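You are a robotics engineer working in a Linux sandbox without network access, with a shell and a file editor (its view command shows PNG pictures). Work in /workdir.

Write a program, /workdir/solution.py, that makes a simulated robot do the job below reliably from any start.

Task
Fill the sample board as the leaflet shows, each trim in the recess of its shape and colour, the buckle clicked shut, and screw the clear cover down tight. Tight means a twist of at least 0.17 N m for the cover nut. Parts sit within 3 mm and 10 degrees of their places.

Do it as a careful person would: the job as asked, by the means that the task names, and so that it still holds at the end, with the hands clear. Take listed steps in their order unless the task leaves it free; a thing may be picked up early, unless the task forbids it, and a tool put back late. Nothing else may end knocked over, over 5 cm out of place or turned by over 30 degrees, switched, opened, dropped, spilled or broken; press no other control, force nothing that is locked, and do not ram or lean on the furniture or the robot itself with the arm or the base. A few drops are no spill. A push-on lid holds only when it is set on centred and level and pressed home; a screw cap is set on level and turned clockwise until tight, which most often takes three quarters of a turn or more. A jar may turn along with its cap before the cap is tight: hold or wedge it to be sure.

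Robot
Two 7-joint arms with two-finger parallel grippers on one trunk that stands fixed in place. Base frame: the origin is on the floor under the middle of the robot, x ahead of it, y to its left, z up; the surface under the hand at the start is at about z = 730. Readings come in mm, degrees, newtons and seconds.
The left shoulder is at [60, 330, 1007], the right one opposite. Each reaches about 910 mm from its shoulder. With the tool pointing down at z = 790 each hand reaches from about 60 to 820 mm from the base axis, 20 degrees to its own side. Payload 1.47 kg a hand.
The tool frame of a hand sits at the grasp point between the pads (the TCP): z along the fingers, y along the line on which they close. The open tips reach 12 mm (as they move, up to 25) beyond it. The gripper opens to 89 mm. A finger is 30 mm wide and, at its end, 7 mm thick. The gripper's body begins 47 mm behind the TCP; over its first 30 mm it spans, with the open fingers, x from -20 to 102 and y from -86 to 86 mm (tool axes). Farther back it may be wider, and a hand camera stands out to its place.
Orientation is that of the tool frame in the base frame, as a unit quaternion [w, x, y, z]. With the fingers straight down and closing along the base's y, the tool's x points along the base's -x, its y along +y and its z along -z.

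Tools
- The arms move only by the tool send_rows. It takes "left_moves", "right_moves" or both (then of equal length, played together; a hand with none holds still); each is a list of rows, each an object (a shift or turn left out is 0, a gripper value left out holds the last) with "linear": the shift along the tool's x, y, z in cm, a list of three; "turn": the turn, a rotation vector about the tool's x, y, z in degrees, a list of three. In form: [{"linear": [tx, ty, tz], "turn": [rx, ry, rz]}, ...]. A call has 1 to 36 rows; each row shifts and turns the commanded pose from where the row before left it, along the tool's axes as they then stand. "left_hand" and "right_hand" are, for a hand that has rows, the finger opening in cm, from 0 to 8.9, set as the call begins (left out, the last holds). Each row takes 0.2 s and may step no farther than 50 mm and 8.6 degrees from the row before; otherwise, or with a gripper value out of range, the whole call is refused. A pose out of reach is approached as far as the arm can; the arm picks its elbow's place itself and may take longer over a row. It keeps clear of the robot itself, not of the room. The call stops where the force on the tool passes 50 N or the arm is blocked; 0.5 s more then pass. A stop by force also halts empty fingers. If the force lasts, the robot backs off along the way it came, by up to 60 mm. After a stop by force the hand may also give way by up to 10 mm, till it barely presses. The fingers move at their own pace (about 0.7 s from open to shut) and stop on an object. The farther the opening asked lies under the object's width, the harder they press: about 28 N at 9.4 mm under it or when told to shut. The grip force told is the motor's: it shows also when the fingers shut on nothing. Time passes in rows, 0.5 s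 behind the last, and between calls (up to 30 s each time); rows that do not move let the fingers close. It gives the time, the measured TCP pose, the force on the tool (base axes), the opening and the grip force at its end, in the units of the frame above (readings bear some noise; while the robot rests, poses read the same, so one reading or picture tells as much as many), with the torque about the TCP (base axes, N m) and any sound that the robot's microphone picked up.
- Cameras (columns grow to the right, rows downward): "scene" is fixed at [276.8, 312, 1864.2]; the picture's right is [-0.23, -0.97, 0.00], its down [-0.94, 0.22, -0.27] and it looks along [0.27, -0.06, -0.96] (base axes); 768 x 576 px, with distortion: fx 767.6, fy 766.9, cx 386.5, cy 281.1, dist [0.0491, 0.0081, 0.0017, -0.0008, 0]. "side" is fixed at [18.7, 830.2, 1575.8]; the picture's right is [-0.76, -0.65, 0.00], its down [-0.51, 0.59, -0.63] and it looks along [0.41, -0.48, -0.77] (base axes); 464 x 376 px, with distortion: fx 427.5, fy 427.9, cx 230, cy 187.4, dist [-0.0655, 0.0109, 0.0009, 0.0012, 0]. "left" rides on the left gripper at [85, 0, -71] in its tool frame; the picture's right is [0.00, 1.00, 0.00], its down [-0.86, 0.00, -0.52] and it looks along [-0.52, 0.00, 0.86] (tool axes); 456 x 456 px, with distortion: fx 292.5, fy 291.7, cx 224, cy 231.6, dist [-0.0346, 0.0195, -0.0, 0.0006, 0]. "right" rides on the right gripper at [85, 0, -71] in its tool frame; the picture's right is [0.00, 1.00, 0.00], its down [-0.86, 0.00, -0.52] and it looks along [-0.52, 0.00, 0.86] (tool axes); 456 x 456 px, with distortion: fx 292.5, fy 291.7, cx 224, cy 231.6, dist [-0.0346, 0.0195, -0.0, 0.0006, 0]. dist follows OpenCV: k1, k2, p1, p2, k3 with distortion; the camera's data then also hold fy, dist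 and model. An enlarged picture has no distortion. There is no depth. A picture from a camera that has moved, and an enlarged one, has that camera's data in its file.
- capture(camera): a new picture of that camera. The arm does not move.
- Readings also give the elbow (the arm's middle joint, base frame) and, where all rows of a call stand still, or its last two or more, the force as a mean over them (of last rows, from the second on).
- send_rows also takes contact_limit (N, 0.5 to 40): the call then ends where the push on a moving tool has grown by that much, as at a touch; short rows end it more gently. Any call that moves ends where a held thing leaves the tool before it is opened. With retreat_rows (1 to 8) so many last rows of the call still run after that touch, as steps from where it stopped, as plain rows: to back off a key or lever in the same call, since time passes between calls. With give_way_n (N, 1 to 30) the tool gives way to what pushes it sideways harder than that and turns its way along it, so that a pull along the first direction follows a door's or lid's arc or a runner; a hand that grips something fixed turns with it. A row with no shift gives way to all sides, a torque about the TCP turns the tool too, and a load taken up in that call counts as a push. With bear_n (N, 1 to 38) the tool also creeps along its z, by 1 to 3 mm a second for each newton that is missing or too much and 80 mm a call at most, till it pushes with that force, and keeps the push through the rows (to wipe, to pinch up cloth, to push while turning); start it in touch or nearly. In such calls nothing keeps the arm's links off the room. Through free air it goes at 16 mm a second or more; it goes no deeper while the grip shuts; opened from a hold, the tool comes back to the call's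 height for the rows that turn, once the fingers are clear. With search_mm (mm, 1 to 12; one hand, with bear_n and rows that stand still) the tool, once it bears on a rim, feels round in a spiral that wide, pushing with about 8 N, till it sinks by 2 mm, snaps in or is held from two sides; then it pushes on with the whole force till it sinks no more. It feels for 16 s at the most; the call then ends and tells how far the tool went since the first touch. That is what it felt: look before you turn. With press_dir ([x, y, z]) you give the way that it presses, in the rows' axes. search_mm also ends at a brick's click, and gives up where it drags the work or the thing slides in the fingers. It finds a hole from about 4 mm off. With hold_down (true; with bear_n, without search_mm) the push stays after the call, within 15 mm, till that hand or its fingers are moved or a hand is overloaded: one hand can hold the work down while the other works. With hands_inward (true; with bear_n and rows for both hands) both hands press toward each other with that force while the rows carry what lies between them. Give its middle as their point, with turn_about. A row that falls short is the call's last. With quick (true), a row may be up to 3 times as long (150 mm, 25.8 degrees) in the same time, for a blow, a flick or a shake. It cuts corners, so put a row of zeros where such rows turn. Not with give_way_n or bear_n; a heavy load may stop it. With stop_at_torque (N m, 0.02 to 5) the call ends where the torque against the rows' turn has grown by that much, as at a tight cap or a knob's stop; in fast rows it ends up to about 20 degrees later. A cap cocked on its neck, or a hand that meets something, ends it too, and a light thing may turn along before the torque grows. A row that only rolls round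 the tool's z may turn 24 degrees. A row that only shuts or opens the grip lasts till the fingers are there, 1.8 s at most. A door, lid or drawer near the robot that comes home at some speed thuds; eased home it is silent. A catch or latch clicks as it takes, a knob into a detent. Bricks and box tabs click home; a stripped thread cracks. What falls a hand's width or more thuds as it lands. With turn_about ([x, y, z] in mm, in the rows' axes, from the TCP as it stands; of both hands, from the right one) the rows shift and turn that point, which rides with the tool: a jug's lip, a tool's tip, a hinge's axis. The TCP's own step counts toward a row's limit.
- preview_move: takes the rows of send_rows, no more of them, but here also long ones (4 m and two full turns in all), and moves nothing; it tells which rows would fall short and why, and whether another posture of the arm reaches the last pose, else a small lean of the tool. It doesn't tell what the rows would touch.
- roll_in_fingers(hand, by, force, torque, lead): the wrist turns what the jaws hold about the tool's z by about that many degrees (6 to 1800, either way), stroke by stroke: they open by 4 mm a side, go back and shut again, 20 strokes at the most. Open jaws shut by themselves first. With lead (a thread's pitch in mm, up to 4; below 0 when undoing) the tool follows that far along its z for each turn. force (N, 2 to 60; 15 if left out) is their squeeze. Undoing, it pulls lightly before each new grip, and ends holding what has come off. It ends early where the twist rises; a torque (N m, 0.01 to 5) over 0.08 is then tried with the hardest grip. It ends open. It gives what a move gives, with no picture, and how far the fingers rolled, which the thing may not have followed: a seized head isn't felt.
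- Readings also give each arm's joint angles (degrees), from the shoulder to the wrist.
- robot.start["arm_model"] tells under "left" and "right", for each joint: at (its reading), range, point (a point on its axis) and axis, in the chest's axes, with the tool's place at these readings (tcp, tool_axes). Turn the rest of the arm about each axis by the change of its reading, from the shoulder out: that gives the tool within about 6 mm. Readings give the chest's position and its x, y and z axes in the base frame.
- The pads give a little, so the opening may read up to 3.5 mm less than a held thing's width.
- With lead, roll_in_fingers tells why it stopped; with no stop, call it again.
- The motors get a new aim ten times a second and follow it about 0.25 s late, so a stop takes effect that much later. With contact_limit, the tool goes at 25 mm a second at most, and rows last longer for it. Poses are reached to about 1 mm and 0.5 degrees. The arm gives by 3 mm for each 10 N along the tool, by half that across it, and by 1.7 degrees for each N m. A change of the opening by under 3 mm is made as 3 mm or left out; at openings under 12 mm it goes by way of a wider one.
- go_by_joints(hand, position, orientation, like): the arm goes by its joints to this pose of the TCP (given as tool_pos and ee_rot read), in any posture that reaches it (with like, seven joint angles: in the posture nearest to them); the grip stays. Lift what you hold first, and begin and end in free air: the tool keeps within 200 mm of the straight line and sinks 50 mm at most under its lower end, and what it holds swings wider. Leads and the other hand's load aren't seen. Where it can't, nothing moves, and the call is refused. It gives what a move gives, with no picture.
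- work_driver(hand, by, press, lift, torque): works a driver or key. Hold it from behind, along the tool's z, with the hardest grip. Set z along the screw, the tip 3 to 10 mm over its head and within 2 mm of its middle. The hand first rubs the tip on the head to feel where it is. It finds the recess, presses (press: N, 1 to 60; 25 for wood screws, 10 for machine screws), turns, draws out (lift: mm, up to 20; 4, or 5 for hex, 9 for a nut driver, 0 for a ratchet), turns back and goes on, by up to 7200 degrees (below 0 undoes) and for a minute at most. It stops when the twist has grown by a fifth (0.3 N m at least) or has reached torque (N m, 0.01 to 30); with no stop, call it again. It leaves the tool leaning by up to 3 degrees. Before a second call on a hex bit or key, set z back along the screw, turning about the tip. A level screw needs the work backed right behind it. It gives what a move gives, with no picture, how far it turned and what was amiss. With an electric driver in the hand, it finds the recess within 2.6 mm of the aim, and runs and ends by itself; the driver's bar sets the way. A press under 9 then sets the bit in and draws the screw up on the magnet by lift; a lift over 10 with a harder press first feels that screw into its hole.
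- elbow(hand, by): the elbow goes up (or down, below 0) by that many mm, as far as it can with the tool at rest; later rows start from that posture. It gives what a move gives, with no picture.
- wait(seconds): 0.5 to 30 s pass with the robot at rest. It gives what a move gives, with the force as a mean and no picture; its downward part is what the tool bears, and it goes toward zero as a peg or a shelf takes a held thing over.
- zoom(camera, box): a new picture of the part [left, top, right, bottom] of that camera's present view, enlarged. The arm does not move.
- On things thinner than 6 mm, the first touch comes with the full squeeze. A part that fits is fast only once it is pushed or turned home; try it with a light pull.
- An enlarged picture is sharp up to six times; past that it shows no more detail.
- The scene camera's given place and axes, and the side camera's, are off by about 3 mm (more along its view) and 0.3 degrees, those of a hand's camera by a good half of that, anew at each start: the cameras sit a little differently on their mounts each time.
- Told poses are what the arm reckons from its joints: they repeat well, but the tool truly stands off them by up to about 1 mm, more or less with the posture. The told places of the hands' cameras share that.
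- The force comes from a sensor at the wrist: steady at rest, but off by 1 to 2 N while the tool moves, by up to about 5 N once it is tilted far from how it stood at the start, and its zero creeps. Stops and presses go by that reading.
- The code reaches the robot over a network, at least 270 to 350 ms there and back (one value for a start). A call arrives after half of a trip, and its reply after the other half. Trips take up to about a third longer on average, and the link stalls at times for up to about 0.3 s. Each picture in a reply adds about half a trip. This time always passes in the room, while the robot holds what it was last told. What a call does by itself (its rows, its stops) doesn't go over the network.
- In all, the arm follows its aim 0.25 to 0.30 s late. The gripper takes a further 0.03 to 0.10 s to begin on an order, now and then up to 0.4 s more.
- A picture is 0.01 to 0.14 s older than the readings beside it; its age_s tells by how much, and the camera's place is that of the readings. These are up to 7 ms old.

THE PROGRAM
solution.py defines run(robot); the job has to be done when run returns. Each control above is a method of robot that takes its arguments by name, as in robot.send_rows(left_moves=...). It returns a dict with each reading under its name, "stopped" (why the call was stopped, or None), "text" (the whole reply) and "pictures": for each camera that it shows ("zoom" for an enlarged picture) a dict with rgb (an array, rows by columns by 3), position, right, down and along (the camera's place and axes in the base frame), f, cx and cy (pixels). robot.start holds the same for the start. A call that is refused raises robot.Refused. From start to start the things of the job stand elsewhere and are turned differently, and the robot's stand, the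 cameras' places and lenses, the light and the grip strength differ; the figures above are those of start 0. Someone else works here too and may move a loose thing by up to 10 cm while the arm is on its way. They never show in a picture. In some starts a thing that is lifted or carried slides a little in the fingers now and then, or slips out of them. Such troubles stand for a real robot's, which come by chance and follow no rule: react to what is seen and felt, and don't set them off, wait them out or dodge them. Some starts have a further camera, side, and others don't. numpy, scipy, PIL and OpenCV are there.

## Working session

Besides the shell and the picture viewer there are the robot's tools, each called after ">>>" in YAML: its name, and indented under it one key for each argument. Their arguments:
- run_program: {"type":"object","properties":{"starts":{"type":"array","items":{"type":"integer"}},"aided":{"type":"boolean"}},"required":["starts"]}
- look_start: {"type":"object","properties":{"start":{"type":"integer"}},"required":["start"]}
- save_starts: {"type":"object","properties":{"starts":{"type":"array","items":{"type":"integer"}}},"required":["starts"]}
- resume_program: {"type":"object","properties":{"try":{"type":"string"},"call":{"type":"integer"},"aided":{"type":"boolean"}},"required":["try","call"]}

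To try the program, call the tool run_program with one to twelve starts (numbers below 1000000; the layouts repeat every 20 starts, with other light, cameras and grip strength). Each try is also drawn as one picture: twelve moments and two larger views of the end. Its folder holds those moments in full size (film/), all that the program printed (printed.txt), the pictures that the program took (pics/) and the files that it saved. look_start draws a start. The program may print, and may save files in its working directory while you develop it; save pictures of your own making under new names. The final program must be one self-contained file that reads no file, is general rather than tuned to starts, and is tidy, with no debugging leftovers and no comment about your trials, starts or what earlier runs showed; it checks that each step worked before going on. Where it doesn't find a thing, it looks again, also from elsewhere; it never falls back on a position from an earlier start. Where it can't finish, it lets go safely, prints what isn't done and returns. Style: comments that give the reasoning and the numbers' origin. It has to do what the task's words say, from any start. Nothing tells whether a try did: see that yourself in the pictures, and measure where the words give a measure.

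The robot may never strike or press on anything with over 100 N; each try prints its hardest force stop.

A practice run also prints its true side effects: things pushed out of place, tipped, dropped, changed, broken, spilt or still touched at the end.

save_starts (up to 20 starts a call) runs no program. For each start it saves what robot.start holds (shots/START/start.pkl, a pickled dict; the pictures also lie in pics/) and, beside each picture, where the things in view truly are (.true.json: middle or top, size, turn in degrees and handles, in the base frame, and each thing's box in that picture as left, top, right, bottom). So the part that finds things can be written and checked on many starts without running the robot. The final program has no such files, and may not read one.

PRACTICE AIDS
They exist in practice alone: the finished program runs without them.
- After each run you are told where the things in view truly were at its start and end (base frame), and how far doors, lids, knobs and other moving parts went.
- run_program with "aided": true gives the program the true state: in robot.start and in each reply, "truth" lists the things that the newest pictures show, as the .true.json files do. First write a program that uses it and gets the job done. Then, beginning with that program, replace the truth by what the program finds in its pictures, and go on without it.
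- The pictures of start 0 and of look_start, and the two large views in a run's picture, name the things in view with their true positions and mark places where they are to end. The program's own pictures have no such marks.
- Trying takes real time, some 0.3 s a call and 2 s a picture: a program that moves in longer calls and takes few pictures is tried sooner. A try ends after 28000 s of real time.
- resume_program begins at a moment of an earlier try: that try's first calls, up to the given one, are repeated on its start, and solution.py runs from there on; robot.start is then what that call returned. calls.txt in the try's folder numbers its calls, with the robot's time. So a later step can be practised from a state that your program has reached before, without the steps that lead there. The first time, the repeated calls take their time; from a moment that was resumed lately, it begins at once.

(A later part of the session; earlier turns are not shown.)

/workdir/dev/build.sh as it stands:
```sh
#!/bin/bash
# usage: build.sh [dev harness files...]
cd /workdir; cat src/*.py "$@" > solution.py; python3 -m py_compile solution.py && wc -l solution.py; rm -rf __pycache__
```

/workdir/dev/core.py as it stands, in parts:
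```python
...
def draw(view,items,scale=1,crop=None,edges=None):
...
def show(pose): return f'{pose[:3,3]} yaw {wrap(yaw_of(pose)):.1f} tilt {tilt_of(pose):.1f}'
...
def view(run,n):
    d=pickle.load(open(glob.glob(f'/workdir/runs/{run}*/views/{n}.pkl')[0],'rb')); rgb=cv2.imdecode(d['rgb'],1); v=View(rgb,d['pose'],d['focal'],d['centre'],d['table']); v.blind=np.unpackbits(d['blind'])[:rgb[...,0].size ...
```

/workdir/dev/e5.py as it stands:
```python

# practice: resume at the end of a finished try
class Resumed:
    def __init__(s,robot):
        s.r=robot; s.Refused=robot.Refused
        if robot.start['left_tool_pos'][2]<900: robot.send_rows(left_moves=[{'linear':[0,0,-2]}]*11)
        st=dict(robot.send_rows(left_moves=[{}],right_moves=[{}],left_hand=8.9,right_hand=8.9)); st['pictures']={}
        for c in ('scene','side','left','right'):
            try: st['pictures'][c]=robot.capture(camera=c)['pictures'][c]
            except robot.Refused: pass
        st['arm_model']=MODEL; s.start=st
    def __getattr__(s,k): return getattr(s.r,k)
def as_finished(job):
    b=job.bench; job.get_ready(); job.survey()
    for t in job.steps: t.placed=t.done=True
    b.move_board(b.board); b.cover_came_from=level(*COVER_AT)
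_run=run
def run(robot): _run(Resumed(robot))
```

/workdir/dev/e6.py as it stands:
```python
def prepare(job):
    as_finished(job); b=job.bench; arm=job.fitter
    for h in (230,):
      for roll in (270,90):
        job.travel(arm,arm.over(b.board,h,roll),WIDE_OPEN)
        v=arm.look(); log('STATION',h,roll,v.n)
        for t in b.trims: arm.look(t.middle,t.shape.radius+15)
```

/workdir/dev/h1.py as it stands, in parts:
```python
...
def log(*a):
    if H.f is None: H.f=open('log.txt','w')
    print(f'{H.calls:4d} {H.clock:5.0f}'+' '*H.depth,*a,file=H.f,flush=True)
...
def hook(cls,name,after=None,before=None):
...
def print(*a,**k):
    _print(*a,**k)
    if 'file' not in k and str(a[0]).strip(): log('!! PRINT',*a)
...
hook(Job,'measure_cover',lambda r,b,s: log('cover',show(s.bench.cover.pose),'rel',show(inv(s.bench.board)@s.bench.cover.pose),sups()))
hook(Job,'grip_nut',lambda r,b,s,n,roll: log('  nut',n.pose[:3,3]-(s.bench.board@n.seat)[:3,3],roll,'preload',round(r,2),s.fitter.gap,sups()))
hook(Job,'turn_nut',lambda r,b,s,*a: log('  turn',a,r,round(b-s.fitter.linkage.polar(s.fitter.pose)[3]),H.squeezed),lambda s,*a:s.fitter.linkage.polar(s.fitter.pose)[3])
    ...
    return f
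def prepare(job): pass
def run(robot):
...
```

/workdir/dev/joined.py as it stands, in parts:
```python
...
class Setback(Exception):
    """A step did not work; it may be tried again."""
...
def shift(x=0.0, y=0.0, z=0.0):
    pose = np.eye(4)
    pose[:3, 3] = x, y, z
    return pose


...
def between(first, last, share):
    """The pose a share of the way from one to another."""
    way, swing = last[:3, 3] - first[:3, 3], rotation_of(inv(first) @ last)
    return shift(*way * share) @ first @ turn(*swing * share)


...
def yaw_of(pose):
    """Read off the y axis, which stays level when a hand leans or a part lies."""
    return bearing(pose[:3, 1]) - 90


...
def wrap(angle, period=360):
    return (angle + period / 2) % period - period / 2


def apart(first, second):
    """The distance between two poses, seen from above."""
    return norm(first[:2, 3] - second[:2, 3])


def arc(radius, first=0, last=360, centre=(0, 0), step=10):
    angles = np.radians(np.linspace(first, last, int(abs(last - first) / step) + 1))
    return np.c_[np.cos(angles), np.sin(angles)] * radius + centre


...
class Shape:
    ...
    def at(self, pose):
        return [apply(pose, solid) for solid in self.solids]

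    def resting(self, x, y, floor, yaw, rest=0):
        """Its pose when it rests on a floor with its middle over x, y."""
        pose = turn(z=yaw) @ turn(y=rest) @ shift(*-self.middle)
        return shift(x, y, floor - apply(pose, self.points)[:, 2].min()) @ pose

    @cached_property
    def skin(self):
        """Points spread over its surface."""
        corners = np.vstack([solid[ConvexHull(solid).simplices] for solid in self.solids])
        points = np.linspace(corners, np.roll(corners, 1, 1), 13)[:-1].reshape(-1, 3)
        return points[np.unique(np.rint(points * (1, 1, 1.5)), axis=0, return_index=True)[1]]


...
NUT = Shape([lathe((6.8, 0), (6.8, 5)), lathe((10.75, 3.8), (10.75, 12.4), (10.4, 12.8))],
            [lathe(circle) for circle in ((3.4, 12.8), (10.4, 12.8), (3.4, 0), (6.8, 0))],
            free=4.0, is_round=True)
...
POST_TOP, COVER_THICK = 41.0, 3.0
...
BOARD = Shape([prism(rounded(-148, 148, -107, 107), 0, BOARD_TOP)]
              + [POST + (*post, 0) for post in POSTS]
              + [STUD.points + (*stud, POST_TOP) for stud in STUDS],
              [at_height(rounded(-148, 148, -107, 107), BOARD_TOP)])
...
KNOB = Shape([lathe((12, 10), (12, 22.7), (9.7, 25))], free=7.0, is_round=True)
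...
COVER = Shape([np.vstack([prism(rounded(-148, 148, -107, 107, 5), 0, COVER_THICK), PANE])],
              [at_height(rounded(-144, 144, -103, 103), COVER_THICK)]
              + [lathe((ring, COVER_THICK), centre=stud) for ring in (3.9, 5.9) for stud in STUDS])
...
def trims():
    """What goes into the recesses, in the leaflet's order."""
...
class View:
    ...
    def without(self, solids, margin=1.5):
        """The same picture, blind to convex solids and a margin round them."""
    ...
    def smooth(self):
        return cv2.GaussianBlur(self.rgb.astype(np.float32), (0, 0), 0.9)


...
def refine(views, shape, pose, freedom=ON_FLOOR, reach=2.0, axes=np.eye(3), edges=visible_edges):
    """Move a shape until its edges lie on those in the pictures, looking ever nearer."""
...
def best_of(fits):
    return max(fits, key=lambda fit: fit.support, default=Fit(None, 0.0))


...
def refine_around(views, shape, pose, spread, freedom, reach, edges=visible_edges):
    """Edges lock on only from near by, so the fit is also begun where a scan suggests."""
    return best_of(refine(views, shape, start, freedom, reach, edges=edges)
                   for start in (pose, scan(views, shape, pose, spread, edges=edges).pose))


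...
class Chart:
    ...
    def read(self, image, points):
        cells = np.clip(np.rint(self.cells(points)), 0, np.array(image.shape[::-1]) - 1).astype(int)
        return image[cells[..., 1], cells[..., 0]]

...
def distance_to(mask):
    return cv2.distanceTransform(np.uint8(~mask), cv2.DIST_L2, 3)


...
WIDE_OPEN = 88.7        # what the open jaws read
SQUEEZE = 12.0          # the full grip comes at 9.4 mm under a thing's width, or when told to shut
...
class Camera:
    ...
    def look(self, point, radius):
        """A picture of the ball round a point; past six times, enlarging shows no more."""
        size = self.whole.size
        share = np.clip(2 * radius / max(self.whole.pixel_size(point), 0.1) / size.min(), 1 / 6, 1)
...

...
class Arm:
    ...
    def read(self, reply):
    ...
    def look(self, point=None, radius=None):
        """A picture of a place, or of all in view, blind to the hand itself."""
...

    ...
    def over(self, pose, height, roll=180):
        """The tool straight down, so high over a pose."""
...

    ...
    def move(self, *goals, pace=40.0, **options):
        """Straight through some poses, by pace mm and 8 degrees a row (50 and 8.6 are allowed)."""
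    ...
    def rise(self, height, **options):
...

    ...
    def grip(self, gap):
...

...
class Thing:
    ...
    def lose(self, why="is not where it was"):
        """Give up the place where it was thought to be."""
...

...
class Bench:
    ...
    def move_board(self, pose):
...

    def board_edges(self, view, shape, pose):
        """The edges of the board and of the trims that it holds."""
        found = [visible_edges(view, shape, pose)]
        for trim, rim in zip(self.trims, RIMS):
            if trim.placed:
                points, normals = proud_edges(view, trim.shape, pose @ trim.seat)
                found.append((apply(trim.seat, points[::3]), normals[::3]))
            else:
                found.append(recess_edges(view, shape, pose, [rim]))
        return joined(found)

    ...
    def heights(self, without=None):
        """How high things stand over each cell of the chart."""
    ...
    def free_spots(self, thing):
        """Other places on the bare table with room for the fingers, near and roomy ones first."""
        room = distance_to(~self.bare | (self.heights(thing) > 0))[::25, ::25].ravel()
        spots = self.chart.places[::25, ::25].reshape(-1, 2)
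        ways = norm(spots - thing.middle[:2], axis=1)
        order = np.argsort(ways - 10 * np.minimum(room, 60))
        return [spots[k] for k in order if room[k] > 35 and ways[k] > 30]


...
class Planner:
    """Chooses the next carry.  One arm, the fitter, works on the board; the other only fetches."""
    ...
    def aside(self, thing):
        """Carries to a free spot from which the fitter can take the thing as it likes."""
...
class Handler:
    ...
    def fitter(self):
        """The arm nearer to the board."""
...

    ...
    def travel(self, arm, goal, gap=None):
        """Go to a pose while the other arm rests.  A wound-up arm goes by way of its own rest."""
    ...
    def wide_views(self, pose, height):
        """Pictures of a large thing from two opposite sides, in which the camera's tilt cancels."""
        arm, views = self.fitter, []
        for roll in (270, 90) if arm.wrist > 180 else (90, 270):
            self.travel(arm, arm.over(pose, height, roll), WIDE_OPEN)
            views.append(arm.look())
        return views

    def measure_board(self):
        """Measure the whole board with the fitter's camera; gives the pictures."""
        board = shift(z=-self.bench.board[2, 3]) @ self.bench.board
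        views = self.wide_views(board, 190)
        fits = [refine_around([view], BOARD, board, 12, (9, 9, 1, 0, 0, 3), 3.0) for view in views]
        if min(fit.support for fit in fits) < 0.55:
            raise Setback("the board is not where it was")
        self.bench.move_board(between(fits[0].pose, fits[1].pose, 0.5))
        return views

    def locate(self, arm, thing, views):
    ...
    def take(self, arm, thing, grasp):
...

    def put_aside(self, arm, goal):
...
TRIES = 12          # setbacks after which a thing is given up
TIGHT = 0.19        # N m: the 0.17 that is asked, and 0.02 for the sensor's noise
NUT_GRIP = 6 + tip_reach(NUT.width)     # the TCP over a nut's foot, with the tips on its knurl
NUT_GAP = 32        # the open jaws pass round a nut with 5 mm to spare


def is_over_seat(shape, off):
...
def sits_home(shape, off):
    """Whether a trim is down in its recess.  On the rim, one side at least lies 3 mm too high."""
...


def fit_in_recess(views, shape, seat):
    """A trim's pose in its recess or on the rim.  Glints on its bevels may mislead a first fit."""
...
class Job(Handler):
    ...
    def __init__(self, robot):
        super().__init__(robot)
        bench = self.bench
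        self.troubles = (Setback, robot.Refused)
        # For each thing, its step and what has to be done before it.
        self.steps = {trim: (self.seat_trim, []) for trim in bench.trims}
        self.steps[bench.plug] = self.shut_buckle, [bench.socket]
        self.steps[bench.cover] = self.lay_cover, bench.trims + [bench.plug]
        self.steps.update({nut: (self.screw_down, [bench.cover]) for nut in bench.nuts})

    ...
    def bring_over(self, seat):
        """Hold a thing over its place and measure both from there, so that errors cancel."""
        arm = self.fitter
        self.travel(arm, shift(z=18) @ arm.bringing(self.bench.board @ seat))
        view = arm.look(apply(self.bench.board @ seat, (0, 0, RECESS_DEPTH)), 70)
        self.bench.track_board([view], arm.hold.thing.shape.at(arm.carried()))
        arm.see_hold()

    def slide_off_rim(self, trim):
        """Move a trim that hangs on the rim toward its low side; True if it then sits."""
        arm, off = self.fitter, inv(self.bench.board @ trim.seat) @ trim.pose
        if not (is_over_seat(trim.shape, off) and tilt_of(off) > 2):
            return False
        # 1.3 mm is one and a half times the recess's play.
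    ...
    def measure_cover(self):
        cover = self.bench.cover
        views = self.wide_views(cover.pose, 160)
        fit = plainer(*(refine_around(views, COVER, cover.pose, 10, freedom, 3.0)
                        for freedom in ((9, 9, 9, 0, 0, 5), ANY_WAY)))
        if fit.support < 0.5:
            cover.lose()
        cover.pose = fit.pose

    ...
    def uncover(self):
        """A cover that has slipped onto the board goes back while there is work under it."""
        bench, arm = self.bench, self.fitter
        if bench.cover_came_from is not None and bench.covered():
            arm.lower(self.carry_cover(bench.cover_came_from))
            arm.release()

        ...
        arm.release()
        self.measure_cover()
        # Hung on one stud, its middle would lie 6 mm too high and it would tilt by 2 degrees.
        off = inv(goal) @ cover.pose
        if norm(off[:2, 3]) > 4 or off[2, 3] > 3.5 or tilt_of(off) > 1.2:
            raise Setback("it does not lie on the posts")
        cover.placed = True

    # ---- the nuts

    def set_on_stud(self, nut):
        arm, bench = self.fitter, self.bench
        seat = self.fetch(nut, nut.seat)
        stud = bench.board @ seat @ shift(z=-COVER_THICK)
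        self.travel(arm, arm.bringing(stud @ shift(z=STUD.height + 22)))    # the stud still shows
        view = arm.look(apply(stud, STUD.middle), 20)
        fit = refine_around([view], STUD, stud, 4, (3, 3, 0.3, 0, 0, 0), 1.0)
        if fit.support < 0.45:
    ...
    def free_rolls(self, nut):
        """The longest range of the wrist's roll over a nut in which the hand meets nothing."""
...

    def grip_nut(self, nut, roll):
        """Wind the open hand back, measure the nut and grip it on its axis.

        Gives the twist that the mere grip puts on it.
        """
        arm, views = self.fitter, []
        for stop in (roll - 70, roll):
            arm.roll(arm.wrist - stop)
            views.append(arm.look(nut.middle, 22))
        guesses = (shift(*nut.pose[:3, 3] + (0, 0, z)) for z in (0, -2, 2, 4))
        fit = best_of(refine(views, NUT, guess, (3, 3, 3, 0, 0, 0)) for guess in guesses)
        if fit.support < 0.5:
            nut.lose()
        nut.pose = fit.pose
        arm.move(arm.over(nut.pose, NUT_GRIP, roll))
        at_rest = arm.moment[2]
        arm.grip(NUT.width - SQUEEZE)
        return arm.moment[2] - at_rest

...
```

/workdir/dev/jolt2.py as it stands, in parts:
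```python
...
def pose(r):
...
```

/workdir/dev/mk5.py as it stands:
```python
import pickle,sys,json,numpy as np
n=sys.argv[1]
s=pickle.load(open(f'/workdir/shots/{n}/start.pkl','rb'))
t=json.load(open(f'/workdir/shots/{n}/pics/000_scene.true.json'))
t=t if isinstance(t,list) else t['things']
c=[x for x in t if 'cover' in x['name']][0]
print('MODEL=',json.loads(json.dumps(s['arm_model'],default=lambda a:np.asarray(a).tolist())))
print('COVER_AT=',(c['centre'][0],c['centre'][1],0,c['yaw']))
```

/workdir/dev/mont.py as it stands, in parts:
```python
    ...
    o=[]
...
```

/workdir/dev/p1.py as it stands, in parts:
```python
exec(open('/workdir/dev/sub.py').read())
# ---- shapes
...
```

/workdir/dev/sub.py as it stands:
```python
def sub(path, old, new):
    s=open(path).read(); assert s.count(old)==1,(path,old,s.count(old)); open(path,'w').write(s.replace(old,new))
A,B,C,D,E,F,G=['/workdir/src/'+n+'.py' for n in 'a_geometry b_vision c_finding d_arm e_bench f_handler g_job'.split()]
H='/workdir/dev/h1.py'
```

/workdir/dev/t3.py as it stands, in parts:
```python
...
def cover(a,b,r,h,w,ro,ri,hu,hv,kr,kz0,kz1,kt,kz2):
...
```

```bash
cd /workdir && cat > dev/q2.py <<'EOF'
exec(open('/workdir/dev/core.py').read())
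T=list(trims()); share=float(sys.argv[1])
def unveiled(v):
    o=copy(v); px=v.smooth[~v.blind]
    if len(px): o.smooth=np.maximum(v.smooth-share*np.percentile(px,3,axis=0),0).astype(np.float32)
    return o
ims=[]
for run in sys.argv[2:]:
    P={t.name:[] for t in T}
    for n in (9,25):
        v=view(run,n); b=v.d['board']; b=shift(z=-b[2,3])@b
        f=refine_around([v],BOARD,b,12,(9,9,1,0,0,3),3.0); print(run,show(f.pose),round(f.support,2))
        for k,t in enumerate(T):
            w=view(run,n+1+k); w.pose=inv(f.pose)@w.pose
            P[t.name].append(unveiled(w.without(KNOB.at(shift(z=POST_TOP)))))
    for t in T:
        V=P[t.name]
        home=best_of(refine(V,t.shape,shift(*o)@t.seat,(0.5,0.5,0.2,0,0,0 if t.shape.round else 1),1.0,edges=proud_edges) for o in [(0,0),*arc(.7,0,270,step=90)])
        free=fit_in_recess(V,t.shape,t.seat)
        ok=sits_home(t.shape,inv(t.seat)@free.pose)
        print(f'  {t.name:20s} home {home.support:.2f} {(inv(t.seat)@home.pose)[:3,3]} free {free.support:.2f}',show(inv(t.seat)@free.pose),'' if ok else 'OUT')
        if not ok or home.support<.55: ims+=[cv2.resize(draw(w,[(t.shape,home.pose)],edges=proud_edges),(400,400)) for w in V]
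ims=ims[:16]; ims+=[np.zeros((400,400,3),np.uint8)]*(-len(ims)%4)
if ims: cv2.imwrite('dev/v.png',np.vstack([np.hstack(ims[k:k+4]) for k in range(0,len(ims),4)]))
EOF
python3 dev/q2.py 0.7 067 068 069 070
```

```text
067 [566.17 251.54   1.02] yaw -89.9 tilt 0.0 0.93
067 [566.04 251.76   1.05] yaw -89.9 tilt 0.0 0.93
  blue rope lock       home 0.77 [0.07 0.23 0.06] free 0.79 [ 0.33  0.43 -0.29] yaw -1.0 tilt 2.1 
  green rope lock      home 0.84 [ 0.75  0.12 -0.08] free 0.86 [ 0.89  0.18 -0.3 ] yaw -0.1 tilt 1.4 
  yellow rope lock     home 0.91 [-0.58  0.33 -0.12] free 0.92 [-0.56  0.41 -0.21] yaw -0.0 tilt 0.6 
  red rope lock        home 0.88 [-0.82 -0.19 -0.06] free 0.89 [-0.78 -0.16 -0.06] yaw -0.3 tilt 0.6 
  white rope lock      home 0.87 [-0.53  0.19  0.18] free 0.87 [-0.53  0.22  0.26] yaw 0.9 tilt 0.4 
  38 mm strap ring     home 0.29 [-1.01 -0.62 -0.08] free 0.42 [-0.65 -0.24 -0.62] yaw 0.6 tilt 7.1 OUT
  25 mm strap ring     home 0.73 [ 0.41  0.29 -0.03] free 0.72 [ 0.43  0.31 -0.05] yaw -0.1 tilt 0.5 
  20 mm strap ring     home 0.74 [ 0.01  0.04 -0.13] free 0.73 [ 0.03  0.08 -0.18] yaw -0.5 tilt 0.3 
  38 mm ladder buckle  home 0.91 [-0.23  0.63 -0.17] free 0.91 [-0.22  0.64 -0.23] yaw 0.0 tilt 0.2 
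  25 mm ladder buckle  home 0.84 [-0.69 -0.24 -0.04] free 0.73 [ 0.44 -0.28  1.7 ] yaw 0.2 tilt 1.1 OUT
  20 mm ladder buckle  home 0.83 [-0.7  -0.07  0.08] free 0.81 [-0.06 -0.2   0.93] yaw 0.7 tilt 0.9 
  buckle socket        home 0.72 [ 0.12 -0.22 -0.07] free 0.75 [ 0.25 -0.01  0.03] yaw 0.7 tilt 1.4 
  pink toggle          home 0.88 [ 0.27 -0.55 -0.27] free 0.88 [ 0.25 -0.46 -0.42] yaw 0.0 tilt 0.4 
  purple toggle        home 0.97 [-0.11 -0.01 -0.12] free 0.96 [-0.05 -0.   -0.17] yaw 0.0 tilt 0.2 
  orange toggle        home 0.97 [-0.49 -0.14  0.03] free 0.97 [-0.46 -0.2   0.03] yaw 0.0 tilt 0.2 
068 [565.11 251.02   1.15] yaw -90.1 tilt 0.0 0.92
068 [565.13 250.87   1.27] yaw -90.1 tilt 0.0 0.92
  blue rope lock       home 0.72 [ 0.14  0.16 -0.09] free 0.75 [ 0.49  0.42 -0.71] yaw -1.2 tilt 2.2 
  green rope lock      home 0.77 [ 0.78  0.14 -0.22] free 0.82 [ 1.01  0.24 -0.69] yaw -0.3 tilt 1.6 
  yellow rope lock     home 0.89 [-0.54  0.46 -0.4 ] free 0.91 [-0.5   0.59 -0.71] yaw -0.1 tilt 0.6 
  red rope lock        home 0.89 [-0.86 -0.03 -0.24] free 0.90 [-0.85  0.08 -0.4 ] yaw -0.4 tilt 0.7 
  white rope lock      home 0.88 [-0.61  0.44  0.02] free 0.88 [-0.66  0.51 -0.01] yaw 0.8 tilt 0.6 
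  38 mm strap ring     home 0.29 [-0.98 -0.4  -0.02] free 0.50 [-4.1  -0.41  3.73] yaw -1.3 tilt 2.0 OUT
  25 mm strap ring     home 0.70 [-0.14  0.09 -0.08] free 0.70 [-0.19  0.11  0.05] yaw -0.0 tilt 1.1 
  20 mm strap ring     home 0.71 [ 0.01  0.04 -0.41] free 0.70 [ 0.05  0.09 -0.65] yaw -0.5 tilt 0.8 
  38 mm ladder buckle  home 0.84 [-0.32  0.7  -0.34] free 0.86 [-0.31  0.74 -0.59] yaw 0.0 tilt 0.4 
  25 mm ladder buckle  home 0.91 [-0.85 -0.05 -0.18] free 0.91 [-0.85 -0.07 -0.27] yaw 0.5 tilt 0.3 
  20 mm ladder buckle  home 0.87 [-0.86  0.2  -0.05] free 0.84 [-0.26  0.09  0.72] yaw 0.6 tilt 0.8 
  buckle socket        home 0.70 [ 0.13 -0.28 -0.17] free 0.75 [ 0.28 -0.08 -0.34] yaw 0.6 tilt 1.7 
  pink toggle          home 0.87 [ 0.27 -0.61 -0.48] free 0.89 [ 0.27 -0.53 -0.81] yaw 0.0 tilt 0.4 
  purple toggle        home 0.95 [-0.23 -0.02 -0.32] free 0.96 [-0.16 -0.04 -0.49] yaw 0.0 tilt 0.3 
  orange toggle        home 0.93 [-0.72 -0.07 -0.2 ] free 0.95 [-0.7  -0.18 -0.32] yaw 0.0 tilt 0.4 
069 [413.2  249.77   0.93] yaw -90.2 tilt 0.0 0.91
069 [413.43 249.74   0.95] yaw -90.2 tilt 0.0 0.9
  blue rope lock       home 0.77 [ 0.48  0.12 -0.15] free 0.79 [ 0.81  0.43 -0.84] yaw -1.6 tilt 2.2 
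  green rope lock      home 0.79 [ 0.39  0.   -0.26] free 0.84 [ 0.56  0.1  -0.67] yaw -0.9 tilt 1.2 
  yellow rope lock     home 0.86 [ 0.27 -0.28 -0.38] free 0.89 [ 0.33 -0.14 -0.64] yaw 0.1 tilt 0.7 
  red rope lock        home 0.89 [-0.44  0.21 -0.26] free 0.90 [-0.45  0.27 -0.41] yaw 0.2 tilt 0.1 
  white rope lock      home 0.82 [-0.23  0.13 -0.03] free 0.82 [-0.3   0.2  -0.12] yaw 0.2 tilt 0.3 
  38 mm strap ring     home 0.60 [-0.15  0.48 -0.02] free 0.63 [ 0.16  0.8  -1.33] yaw 0.6 tilt 6.6 OUT
  25 mm strap ring     home 0.75 [ 0.26 -0.61 -0.14] free 0.75 [ 0.32 -0.54 -0.3 ] yaw 0.1 tilt 1.3 
  20 mm strap ring     home 0.67 [-0.04 -0.27  0.02] free 0.69 [-0.11 -0.21  0.26] yaw 0.1 tilt 2.9 
  38 mm ladder buckle  home 0.78 [-0.6  -0.17 -0.22] free 0.81 [-0.59 -0.23 -0.11] yaw -0.0 tilt 1.5 
  25 mm ladder buckle  home 0.85 [ 0.17  0.13 -0.18] free 0.85 [ 0.14  0.1  -0.34] yaw 0.4 tilt 0.5 
  20 mm ladder buckle  home 0.85 [-0.66 -0.28 -0.17] free 0.82 [ 0.17 -0.48  0.82] yaw 0.7 tilt 1.0 
  buckle socket        home 0.68 [ 0.17  0.36 -0.12] free 0.70 [0.37 0.75 0.15] yaw 0.7 tilt 2.1 
  pink toggle          home 0.78 [-0.02  0.15 -0.2 ] free 0.89 [ 0.14  0.09 -0.63] yaw -0.0 tilt 0.8 
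  purple toggle        home 0.86 [ 0.19  0.23 -0.38] free 0.91 [ 0.22  0.18 -0.58] yaw 0.0 tilt 0.3 
  orange toggle        home 0.84 [-0.48  0.47 -0.37] free 0.90 [-0.57  0.26 -0.66] yaw 0.0 tilt 0.9 
070 [563.57 221.54   1.85] yaw -91.4 tilt 0.0 0.87
070 [563.89 221.99   1.57] yaw -91.4 tilt 0.0 0.91
  blue rope lock       home 0.75 [-0.04 -0.05 -0.23] free 0.80 [ 0.32  0.27 -1.03] yaw -0.0 tilt 2.2 
  green rope lock      home 0.71 [-0.13 -0.45 -0.3 ] free 0.78 [ 0.06 -0.42 -0.87] yaw -0.8 tilt 1.8 
  yellow rope lock     home 0.86 [ 0.01 -0.36 -0.42] free 0.89 [ 0.04 -0.24 -0.69] yaw -0.2 tilt 0.6 
  red rope lock        home 0.87 [ 0.01 -0.28 -0.36] free 0.88 [-0.   -0.19 -0.59] yaw 0.1 tilt 0.4 
  white rope lock      home 0.82 [0.07 0.02 0.04] free 0.83 [0.02 0.09 0.03] yaw 0.4 tilt 0.7 
  38 mm strap ring     home 0.60 [0.21 0.26 0.04] free 0.60 [0.2  0.27 0.02] yaw 1.5 tilt 1.6 
  25 mm strap ring     home 0.58 [-0.56 -0.12 -0.08] free 0.67 [-0.65 -0.01  0.52] yaw -0.4 tilt 4.9 OUT
  20 mm strap ring     home 0.67 [ 0.27  0.23 -0.11] free 0.68 [0.23 0.31 0.01] yaw 0.3 tilt 2.2 
  38 mm ladder buckle  home 0.73 [-0.28  0.11 -0.42] free 0.76 [-0.3   0.11 -0.74] yaw 0.2 tilt 0.4 
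  25 mm ladder buckle  home 0.77 [-0.05 -0.44 -0.3 ] free 0.80 [-0.09 -0.44 -0.51] yaw 0.3 tilt 0.1 
  20 mm ladder buckle  home 0.76 [ 0.05 -0.06 -0.1 ] free 0.76 [ 0.1  -0.03 -0.06] yaw 0.1 tilt 0.4 
  buckle socket        home 0.67 [ 0.12  0.25 -0.19] free 0.72 [ 0.37  0.39 -0.15] yaw 0.3 tilt 1.6 
  pink toggle          home 0.71 [-0.19  0.42 -0.23] free 0.80 [ 0.02  0.32 -0.82] yaw 0.0 tilt 1.1 
  purple toggle        home 0.81 [ 0.31 -0.56 -0.37] free 0.83 [ 0.34 -0.39 -0.65] yaw 0.0 tilt 0.7 
  orange toggle        home 0.79 [-0.33  0.17 -0.3 ] free 0.81 [-0.43  0.09 -0.56] yaw 0.0 tilt 0.2 
```

```bash
cd /workdir && for s in 0 0.85; do echo share $s; python3 dev/q2.py $s 067 068 069 070 | grep home | awk '{for(i=1;i<=NF;i++) if($i=="home") printf "%s ", $(i+1)} NR%15==0{print ""}'; done
```

```text
share 0
0.70 0.75 0.86 0.81 0.84 0.23 0.47 0.52 0.77 0.64 0.70 0.56 0.77 0.93 0.94 
0.66 0.68 0.84 0.81 0.85 0.22 0.48 0.50 0.71 0.71 0.72 0.54 0.74 0.92 0.89 
0.69 0.69 0.80 0.81 0.78 0.41 0.39 0.47 0.65 0.71 0.66 0.55 0.64 0.81 0.82 
0.68 0.60 0.79 0.78 0.79 0.40 0.43 0.47 0.58 0.56 0.62 0.50 0.58 0.76 0.73 
share 0.85
0.77 0.86 0.91 0.89 0.87 0.32 0.79 0.80 0.93 0.86 0.86 0.77 0.90 0.98 0.98 
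0.73 0.79 0.89 0.90 0.89 0.33 0.75 0.77 0.86 0.92 0.89 0.76 0.89 0.96 0.93 
0.77 0.81 0.86 0.89 0.82 0.67 0.80 0.73 0.80 0.87 0.87 0.72 0.79 0.87 0.84 
0.75 0.73 0.86 0.88 0.82 0.72 0.71 0.73 0.77 0.83 0.77 0.72 0.74 0.82 0.80 
```

```bash
cd /workdir && python3 - <<'EOF'
exec(open('dev/sub.py').read())
sub(B,'''    @cached_property
    def smooth(self):''','''    def unveiled(self):
        """The same picture less most of a pane's haze, which is all that its darkest spots show."""
        other, (x, y) = copy(self), self.size // 4
        middle = np.where(self.blind[..., None], 255, self.smooth)[y:-y, x:-x]
        haze = np.float32(0.85 * np.percentile(middle, 3, axis=(0, 1)))
        other.smooth = np.maximum(self.smooth - haze, 0)
        return other

    @cached_property
    def smooth(self):''')
sub(E,'''        room = distance_to(~self.bare | (self.heights(thing) > 0))[::25, ::25].ravel()
''','''        taken = ~self.bare | (self.heights(thing) > 0)
        if self.cover_came_from is not None:    # the cover may have to go back there
            taken |= self.chart.draw(COVER.at(self.cover_came_from)) > 0
        room = distance_to(taken)[::25, ::25].ravel()
''')
sub(F,'''        arm, views = self.fitter, []
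        for roll in (270, 90) if arm.wrist > 180 else (90, 270):
            self.travel(arm, arm.over(pose, height, roll), WIDE_OPEN)
            views.append(arm.look())
        return views

    def measure_board(self):
        """Measure the whole board with the fitter's camera; gives the pictures."""
        board = shift(z=-self.bench.board[2, 3]) @ self.bench.board
        views = self.wide_views(board, 190)
        fits = [refine_around([view], BOARD, board, 12, (9, 9, 1, 0, 0, 3), 3.0) for view in views]
        if min(fit.support for fit in fits) < 0.55:
            raise Setback("the board is not where it was")
        self.bench.move_board(between(fits[0].pose, fits[1].pose, 0.5))
        return views
''','''        arm = self.fitter
        for roll in (270, 90) if arm.wrist > 180 else (90, 270):
            self.travel(arm, arm.over(pose, height, roll), WIDE_OPEN)
            yield arm.look()

    def measure_board(self):
        """Measure the whole board with the fitter's camera; gives the pictures."""
        views = list(self.wide_views(self.bench.board, 190))
        self.bench.move_board(between(*map(self.bench.board_in, views), 0.5))
        return views
''')
sub(E,'''    def board_edges(self, view, shape, pose):''','''    def board_in(self, view):
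        """The board's pose as one picture of all of it shows it."""
        on_table = shift(z=-self.board[2, 3]) @ self.board
        fit = refine_around([view], BOARD, on_table, 12, (9, 9, 1, 0, 0, 3), 3.0)
        if fit.support < 0.55:
            raise Setback("the board is not where it was")
        return fit.pose

    def board_edges(self, view, shape, pose):''')
sub(G,'views = self.wide_views(cover.pose, 160)','views = list(self.wide_views(cover.pose, 160))')
sub(G,'''NUT_GAP = 32        # the open jaws pass round a nut with 5 mm to spare
''','''NUT_GAP = 32        # the open jaws pass round a nut with 5 mm to spare
NUT_NEAR = 24       # and pause 1 mm from it: meeting or leaving it at speed, they jolt the board
''')
sub(G,'''        """A cover that has slipped onto the board goes back while there is work under it."""
        bench, arm = self.bench, self.fitter
''','''        """The cover goes back to where it came from while there is work under it."""
        bench, arm = self.bench, self.fitter
        for nut in bench.nuts:
            if nut.placed:
                self.unscrew(nut)
''')
sub(G,'(self.screw_down, [bench.cover])','(self.fasten, [bench.cover])')
sub(G,'''    # ---- the nuts
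''','''    def look_through_cover(self):
        """Work on the nuts may shake a trim out of its recess; its step then comes up again."""
        bench, knob = self.bench, KNOB.at(self.bench.cover.seat)
        pictures = {trim: [] for trim in bench.trims}
        for board in map(bench.board_in, self.wide_views(bench.board, 230)):
            for trim, views in pictures.items():
                view = self.fitter.look(trim.middle, trim.shape.radius + 15)
                view.pose = inv(board) @ view.pose
                views.append(view.without(knob, 4).unveiled())
        for trim, views in pictures.items():
            # Kept within the recess's play, a fit finds a third of the edges of a trim on the rim.
            play = (0.5, 0.5, 0.2, 0, 0, 0 if trim.shape.round else 1)
            guesses = (shift(*aside) @ trim.seat for aside in [(0, 0), *arc(0.7, 0, 270, step=90)])
            fit = best_of(refine(views, trim.shape, guess, play, 1.0, edges=proud_edges)
                          for guess in guesses)
            if fit.support < 0.5:
                print(f"The {trim.name} has left its recess.")
                trim.placed = trim.done = False
                trim.setbacks += TRIES // 3     # the cover comes off for it twice at the most

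    # ---- the nuts
''')
s=open(G).read()
a=s.index('    def grip_nut(self'); b=s.index('\n\ndef run(robot)')
s=s[:a]+'''    def reach_round(self, nut):
        """Bring the open jaws round a nut on its stud; gives a stroke's first and last roll."""
        arm = self.fitter
        first, *_, last = self.free_rolls(nut)
        around = arm.over(nut.pose, NUT_GRIP, np.clip(arm.wrist, last, first))
        if apart(arm.aim, around) > 10 or abs(wrap(yaw_of(arm.aim) - yaw_of(around))) > 10:
            self.travel(arm, shift(z=20) @ around, NUT_GAP)
        if not arm.move(around, pace=4, gap=NUT_GAP, contact_limit=5):
            raise Setback(f"the fingers met something beside the {nut.name}")
        return first, last

    def grip_nut(self, nut, first, last):
        """Wind the open hand back to a stroke's first roll, measure the nut and grip its axis.

        Gives the twist that the mere grip puts on it.
        """
        arm, views = self.fitter, []
        for stop in (first + 70 * np.sign(last - first), first):
            arm.roll(arm.wrist - stop)
            views.append(arm.look(nut.middle, 22))
        guesses = (shift(*nut.pose[:3, 3] + (0, 0, z)) for z in (0, -2, 2, 4))
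        fit = best_of(refine(views, NUT, guess, (3, 3, 3, 0, 0, 0)) for guess in guesses)
        if fit.support < 0.5:
            nut.lose()
        nut.pose = fit.pose
        arm.move(arm.over(nut.pose, NUT_GRIP, first))
        at_rest = arm.moment[2]
        arm.grip(NUT_NEAR)
        arm.grip(NUT.width - SQUEEZE)
        return arm.moment[2] - at_rest

    def turn_nut(self, angle, pace, torque):
        """Turn the gripped nut and let go; True if the twist rose by that torque on the way."""
        arm = self.fitter
        stopped = not arm.roll(angle, pace, stop_at_torque=float(torque))
        resisted = stopped and "torque" in arm.stopped
        arm.grip(NUT_NEAR)
        arm.grip(NUT_GAP)
        return resisted

    def over_cover(self, nut):
        """How high a nut stands over the cover."""
        return (nut.pose - self.bench.board @ nut.seat)[2, 3]

    def screw_down(self, nut):
        first, last = self.reach_round(nut)
        # From the thread's start it is 5.5 turns down to the cover; ten are allowed for.
        for _ in range(10 * 360 // (first - last)):
            self.grip_nut(nut, first, last)
            if self.over_cover(nut) > 4:
                self.fitter.rise(-1.2)      # the arm's give makes this 4 N, for the thread to take
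            # Running free, it takes under 0.04 N m.
            if not self.turn_nut(first - last, 20, 0.08):
                continue
            if self.over_cover(nut) > 2.5:
                print(f"The {nut.name} binds too early; turning it back.")
                self.grip_nut(nut, last, first)
                self.turn_nut(last + 70 - first, 20, 0.3)
                continue
            # The pads slip on the knurl near 0.26 N m, which keeps the thread from harm.
            self.grip_nut(nut, first, last)
            self.turn_nut(80, 4, 0.3)
            # A fresh grip and a slow turn then prove that it bears the twist that is asked.
            preload = self.grip_nut(nut, first, last)
            if self.turn_nut(60, 2, max(TIGHT - preload, 0.05)):
                return
        raise Setback("it does not come tight")

    def fasten(self, nut):
        if not nut.placed:
            self.set_on_stud(nut)
        self.screw_down(nut)
        if all(other.done for other in self.bench.nuts if other is not nut):
            self.look_through_cover()

    def unscrew(self, nut):
        """Put a nut aside, once it has been turned back twice round near the thread's start."""
        first, last = self.reach_round(nut)
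        nut.done, turned_high = False, 0
        for _ in range(12 * 360 // (first - last)):
            self.grip_nut(nut, last, first)
            self.turn_nut(last - first, 20, 0.5)
            turned_high += (first - last) * (self.over_cover(nut) > 4.5)
            if turned_high >= 720:
                break
        carry = next(Planner(self.bench, *self.arms).aside(nut), None)
        if turned_high < 720 or carry is None:
            raise Setback(f"the {nut.name} does not come off")
        self.take(carry.arm, nut, carry.grasp)
        self.put_aside(carry.arm, carry.goal)
'''+s[b:]
open(G,'w').write(s)
sub(H,"lambda r,b,s,n,roll: log('  nut'","lambda r,b,s,n,roll,last: log('  nut'")
sub(H,"def prepare(job): pass","hook(Job,'look_through_cover',lambda r,b,s: log('through cover',H.sup[-15:],H.n))\ndef prepare(job): pass")
EOF
awk 'length>100' src/*.py; grep -h "  nut \|on stud" runs/044_start1{00,28}/log.txt | cut -c1-70 | head -48
sed -e 's/unveiled(w.without(KNOB.at(shift(z=POST_TOP))))/w.without(KNOB.at(shift(z=POST_TOP)),4).unveiled()/' dev/q2.py > dev/q3.py;  python3 dev/q3.py 0 067 068 069 070 | grep home | awk '{for(i=1;i<=NF;i++) if($i=="home") printf "%s ", $(i+1)} NR%15==0{print ""}'
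```

```text
 476   973 on stud [-0.26 -0.87  5.41] sup [] view 148
 483   983   nut [-0.13 -0.96  5.46] 335 preload 0.0 21.1 sup [0.78] v
 492   999   nut [ 0.01 -0.88  4.73] 335 preload 0.01 21.1 sup [0.76] 
 501  1015   nut [-0.36 -0.69  4.39] 335 preload -0.01 21.1 sup [0.81]
 510  1033   nut [-0.12 -1.08  2.93] 335 preload -0.01 21.1 sup [0.76]
 518  1050   nut [-0.56 -1.21  2.3 ] 335 preload -0.01 21.1 sup [0.81]
 526  1065   nut [-0.74 -0.88  1.89] 335 preload -0.01 21.1 sup [0.81]
 534  1080   nut [-1.08 -1.36  0.72] 335 preload 0.0 21.1 sup [0.78] v
 542  1097   nut [-0.94 -1.13 -0.14] 335 preload 0.0 21.1 sup [0.79] v
 550  1107   nut [-1.4  -1.59 -0.31] 335 preload -0.01 21.6 sup [0.78]
 558  1122   nut [-1.06 -1.16 -0.16] 335 preload 0.05 22.0 sup [0.83] 
 577  1162 on stud [-0.45 -1.36  6.88] sup [] view 173
 584  1172   nut [-0.22 -0.3   6.05] 335 preload -0.02 22.0 sup [0.83]
 593  1189   nut [-0.17  0.3   5.1 ] 335 preload -0.02 22.0 sup [0.81]
 602  1206   nut [-0.27  0.32  4.41] 335 preload 0.0 22.0 sup [0.84] v
 611  1222   nut [0.03 0.22 2.96] 335 preload 0.0 22.0 sup [0.73] view
 619  1239   nut [-0.27  0.41  2.68] 335 preload 0.0 22.0 sup [0.8] vi
 627  1256   nut [-0.65  0.1   1.95] 335 preload -0.01 22.0 sup [0.78]
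 635  1271   nut [-0.58  0.22  1.  ] 335 preload -0.01 22.0 sup [0.81]
 643  1286   nut [-0.67  0.55  0.27] 335 preload -0.01 22.0 sup [0.83]
 651  1296   nut [-0.69  1.09  0.15] 335 preload 0.02 21.6 sup [0.85] 
 659  1310   nut [-0.36  1.5  -0.25] 335 preload 0.03 21.6 sup [0.81] 
 494   956 on stud [0.93 0.39 6.  ] sup [] view 144
 501   964   nut [0.51 0.66 5.89] 335 preload 0.02 21.6 sup [0.78] vie
 510   978   nut [0.64 0.73 5.08] 335 preload 0.01 21.6 sup [0.77] vie
 519   994   nut [0.82 0.73 4.17] 335 preload 0.01 21.2 sup [0.8] view
 528  1010   nut [0.94 0.51 3.23] 335 preload 0.0 21.2 sup [0.75] view
 536  1024   nut [0.68 0.46 2.3 ] 335 preload -0.01 21.2 sup [0.69] vi
 544  1039   nut [0.72 0.75 1.89] 335 preload 0.0 21.2 sup [0.8] view 
 552  1053   nut [0.67 0.56 0.79] 335 preload 0.0 21.2 sup [0.78] view
 560  1069   nut [0.68 0.74 0.12] 335 preload -0.01 21.2 sup [0.83] vi
 568  1078   nut [ 0.66  0.68 -0.21] 335 preload 0.0 21.2 sup [0.76] v
 576  1093   nut [ 0.5   0.26 -0.53] 335 preload -0.03 22.0 sup [0.74]
 596  1139 on stud [-0.21  0.43  6.54] sup [] view 169
 603  1148   nut [0.11 0.13 5.75] 335 preload -0.01 21.6 sup [0.74] vi
 612  1164   nut [0.16 0.11 4.83] 335 preload -0.01 21.6 sup [0.73] vi
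 621  1180   nut [0.13 0.15 4.06] 335 preload 0.03 21.6 sup [0.8] view
 630  1194   nut [-0.03  0.02  3.19] 335 preload 0.01 21.6 sup [0.77] 
 638  1208   nut [0.26 0.01 2.3 ] 335 preload 0.01 21.6 sup [0.73] vie
 646  1222   nut [0.33 0.27 1.39] 335 preload 0.0 21.2 sup [0.78] view
 654  1238   nut [0.11 0.36 0.6 ] 335 preload 0.0 21.2 sup [0.71] view
 662  1253   nut [ 0.6   0.57 -0.1 ] 335 preload 0.0 21.2 sup [0.79] v
 670  1262   nut [ 0.23  0.46 -0.24] 335 preload 0.07 21.6 sup [0.76] 
 678  1276   nut [ 0.32  0.51 -0.35] 335 preload -0.11 21.2 sup [0.71]
 686  1293   nut [ 0.5   0.82 -0.1 ] 335 preload 0.08 21.2 sup [0.81] 
 694  1302   nut [ 0.52  0.71 -0.16] 335 preload 0.04 21.6 sup [0.76] 
 702  1316   nut [ 0.69  0.91 -0.46] 335 preload 0.03 21.6 sup [0.73] 
0.77 0.86 0.91 0.89 0.88 0.32 0.79 0.80 0.93 0.86 0.89 0.76 0.91 0.98 0.98 
0.73 0.79 0.89 0.90 0.89 0.33 0.75 0.78 0.86 0.92 0.92 0.75 0.90 0.96 0.92 
0.77 0.81 0.87 0.89 0.83 0.69 0.80 0.74 0.80 0.87 0.89 0.72 0.81 0.87 0.84 
0.76 0.74 0.86 0.88 0.82 0.71 0.70 0.74 0.76 0.83 0.79 0.71 0.75 0.82 0.80 
```

```bash
cd /workdir && cat > dev/e7.py <<'EOF'
def prepare(job):
    as_finished(job); job.bench.nuts[1].done=False
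EOF
python3 dev/mk5.py 156 > dev/model.py; dev/build.sh dev/h1.py dev/model.py dev/e5.py dev/e7.py
```

```text
2632 solution.py
```

>>> resume_program:
  try: "050_start156"
  call: 730

```text
start 156: the program ran to its end; ended at 2861 s after 985 calls; force stops 3, the hardest at 81 N; side effects: none; picture: runs/071_start156/film.png
truly, at the start (base frame, mm): sample rope lock middle [402.0, 90.0, 736.0], turned 130.0 degrees; sample rope lock middle [408.0, -206.0, 736.0], turned -21.0 degrees; sample rope lock middle [445.0, -18.0, 736.0], turned 3.0 degrees; sample rope lock middle [543.0, -243.0, 736.0], turned -114.0 degrees; sample rope lock middle [478.0, -133.0, 736.0], turned -78.0 degrees; narrow ladder buckle middle [545.0, -50.0, 753.0], turned -90.0 degrees; medium ladder buckle middle [545.0, -110.0, 753.0], turned -90.0 degrees; wide ladder buckle middle [545.0, 25.0, 753.0], turned -90.0 degrees; narrow strap ring middle [610.0, 35.0, 752.0], turned -90.0 degrees; medium strap ring middle [610.0, -110.0, 752.0], turned -90.0 degrees; wide strap ring middle [610.0, -35.0, 752.0], turned -90.0 degrees; barrel toggle middle [362.0, -57.0, 743.0], turned -168.0 degrees; barrel toggle middle [413.0, 22.0, 743.0], turned 122.0 degrees; barrel toggle middle [596.0, -170.0, 737.0], turned -170.0 degrees; buckle socket middle [375.0, -112.0, 737.0], turned -12.0 degrees; board cover middle [544.0, 570.0, 743.0], turned -6.0 degrees
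truly, at the end (base frame, mm): sample rope lock middle [587.0, 248.0, 748.0], turned -126.0 degrees; sample rope lock middle [557.0, 209.0, 748.0], turned -127.0 degrees; sample rope lock middle [527.0, 168.0, 748.0], turned -127.0 degrees; sample rope lock middle [497.0, 127.0, 748.0], turned -127.0 degrees; sample rope lock middle [467.0, 88.0, 748.0], turned -128.0 degrees; narrow ladder buckle middle [548.0, 300.0, 746.0], turned -126.0 degrees; medium ladder buckle middle [526.0, 270.0, 746.0], turned -126.0 degrees; wide ladder buckle middle [498.0, 231.0, 746.0], turned -127.0 degrees; narrow strap ring middle [464.0, 187.0, 745.0], turned -128.0 degrees; medium strap ring middle [440.0, 155.0, 745.0], turned -127.0 degrees; wide strap ring middle [414.0, 115.0, 748.0], turned -120.0 degrees; barrel toggle middle [484.0, 330.0, 755.0], turned 53.0 degrees; barrel toggle middle [461.0, 300.0, 755.0], turned 53.0 degrees; barrel toggle middle [438.0, 270.0, 755.0], turned -121.0 degrees; buckle socket middle [396.0, 214.0, 749.0], turned -37.0 degrees; board cover middle [468.0, 213.0, 783.0], turned -127.0 degrees
```

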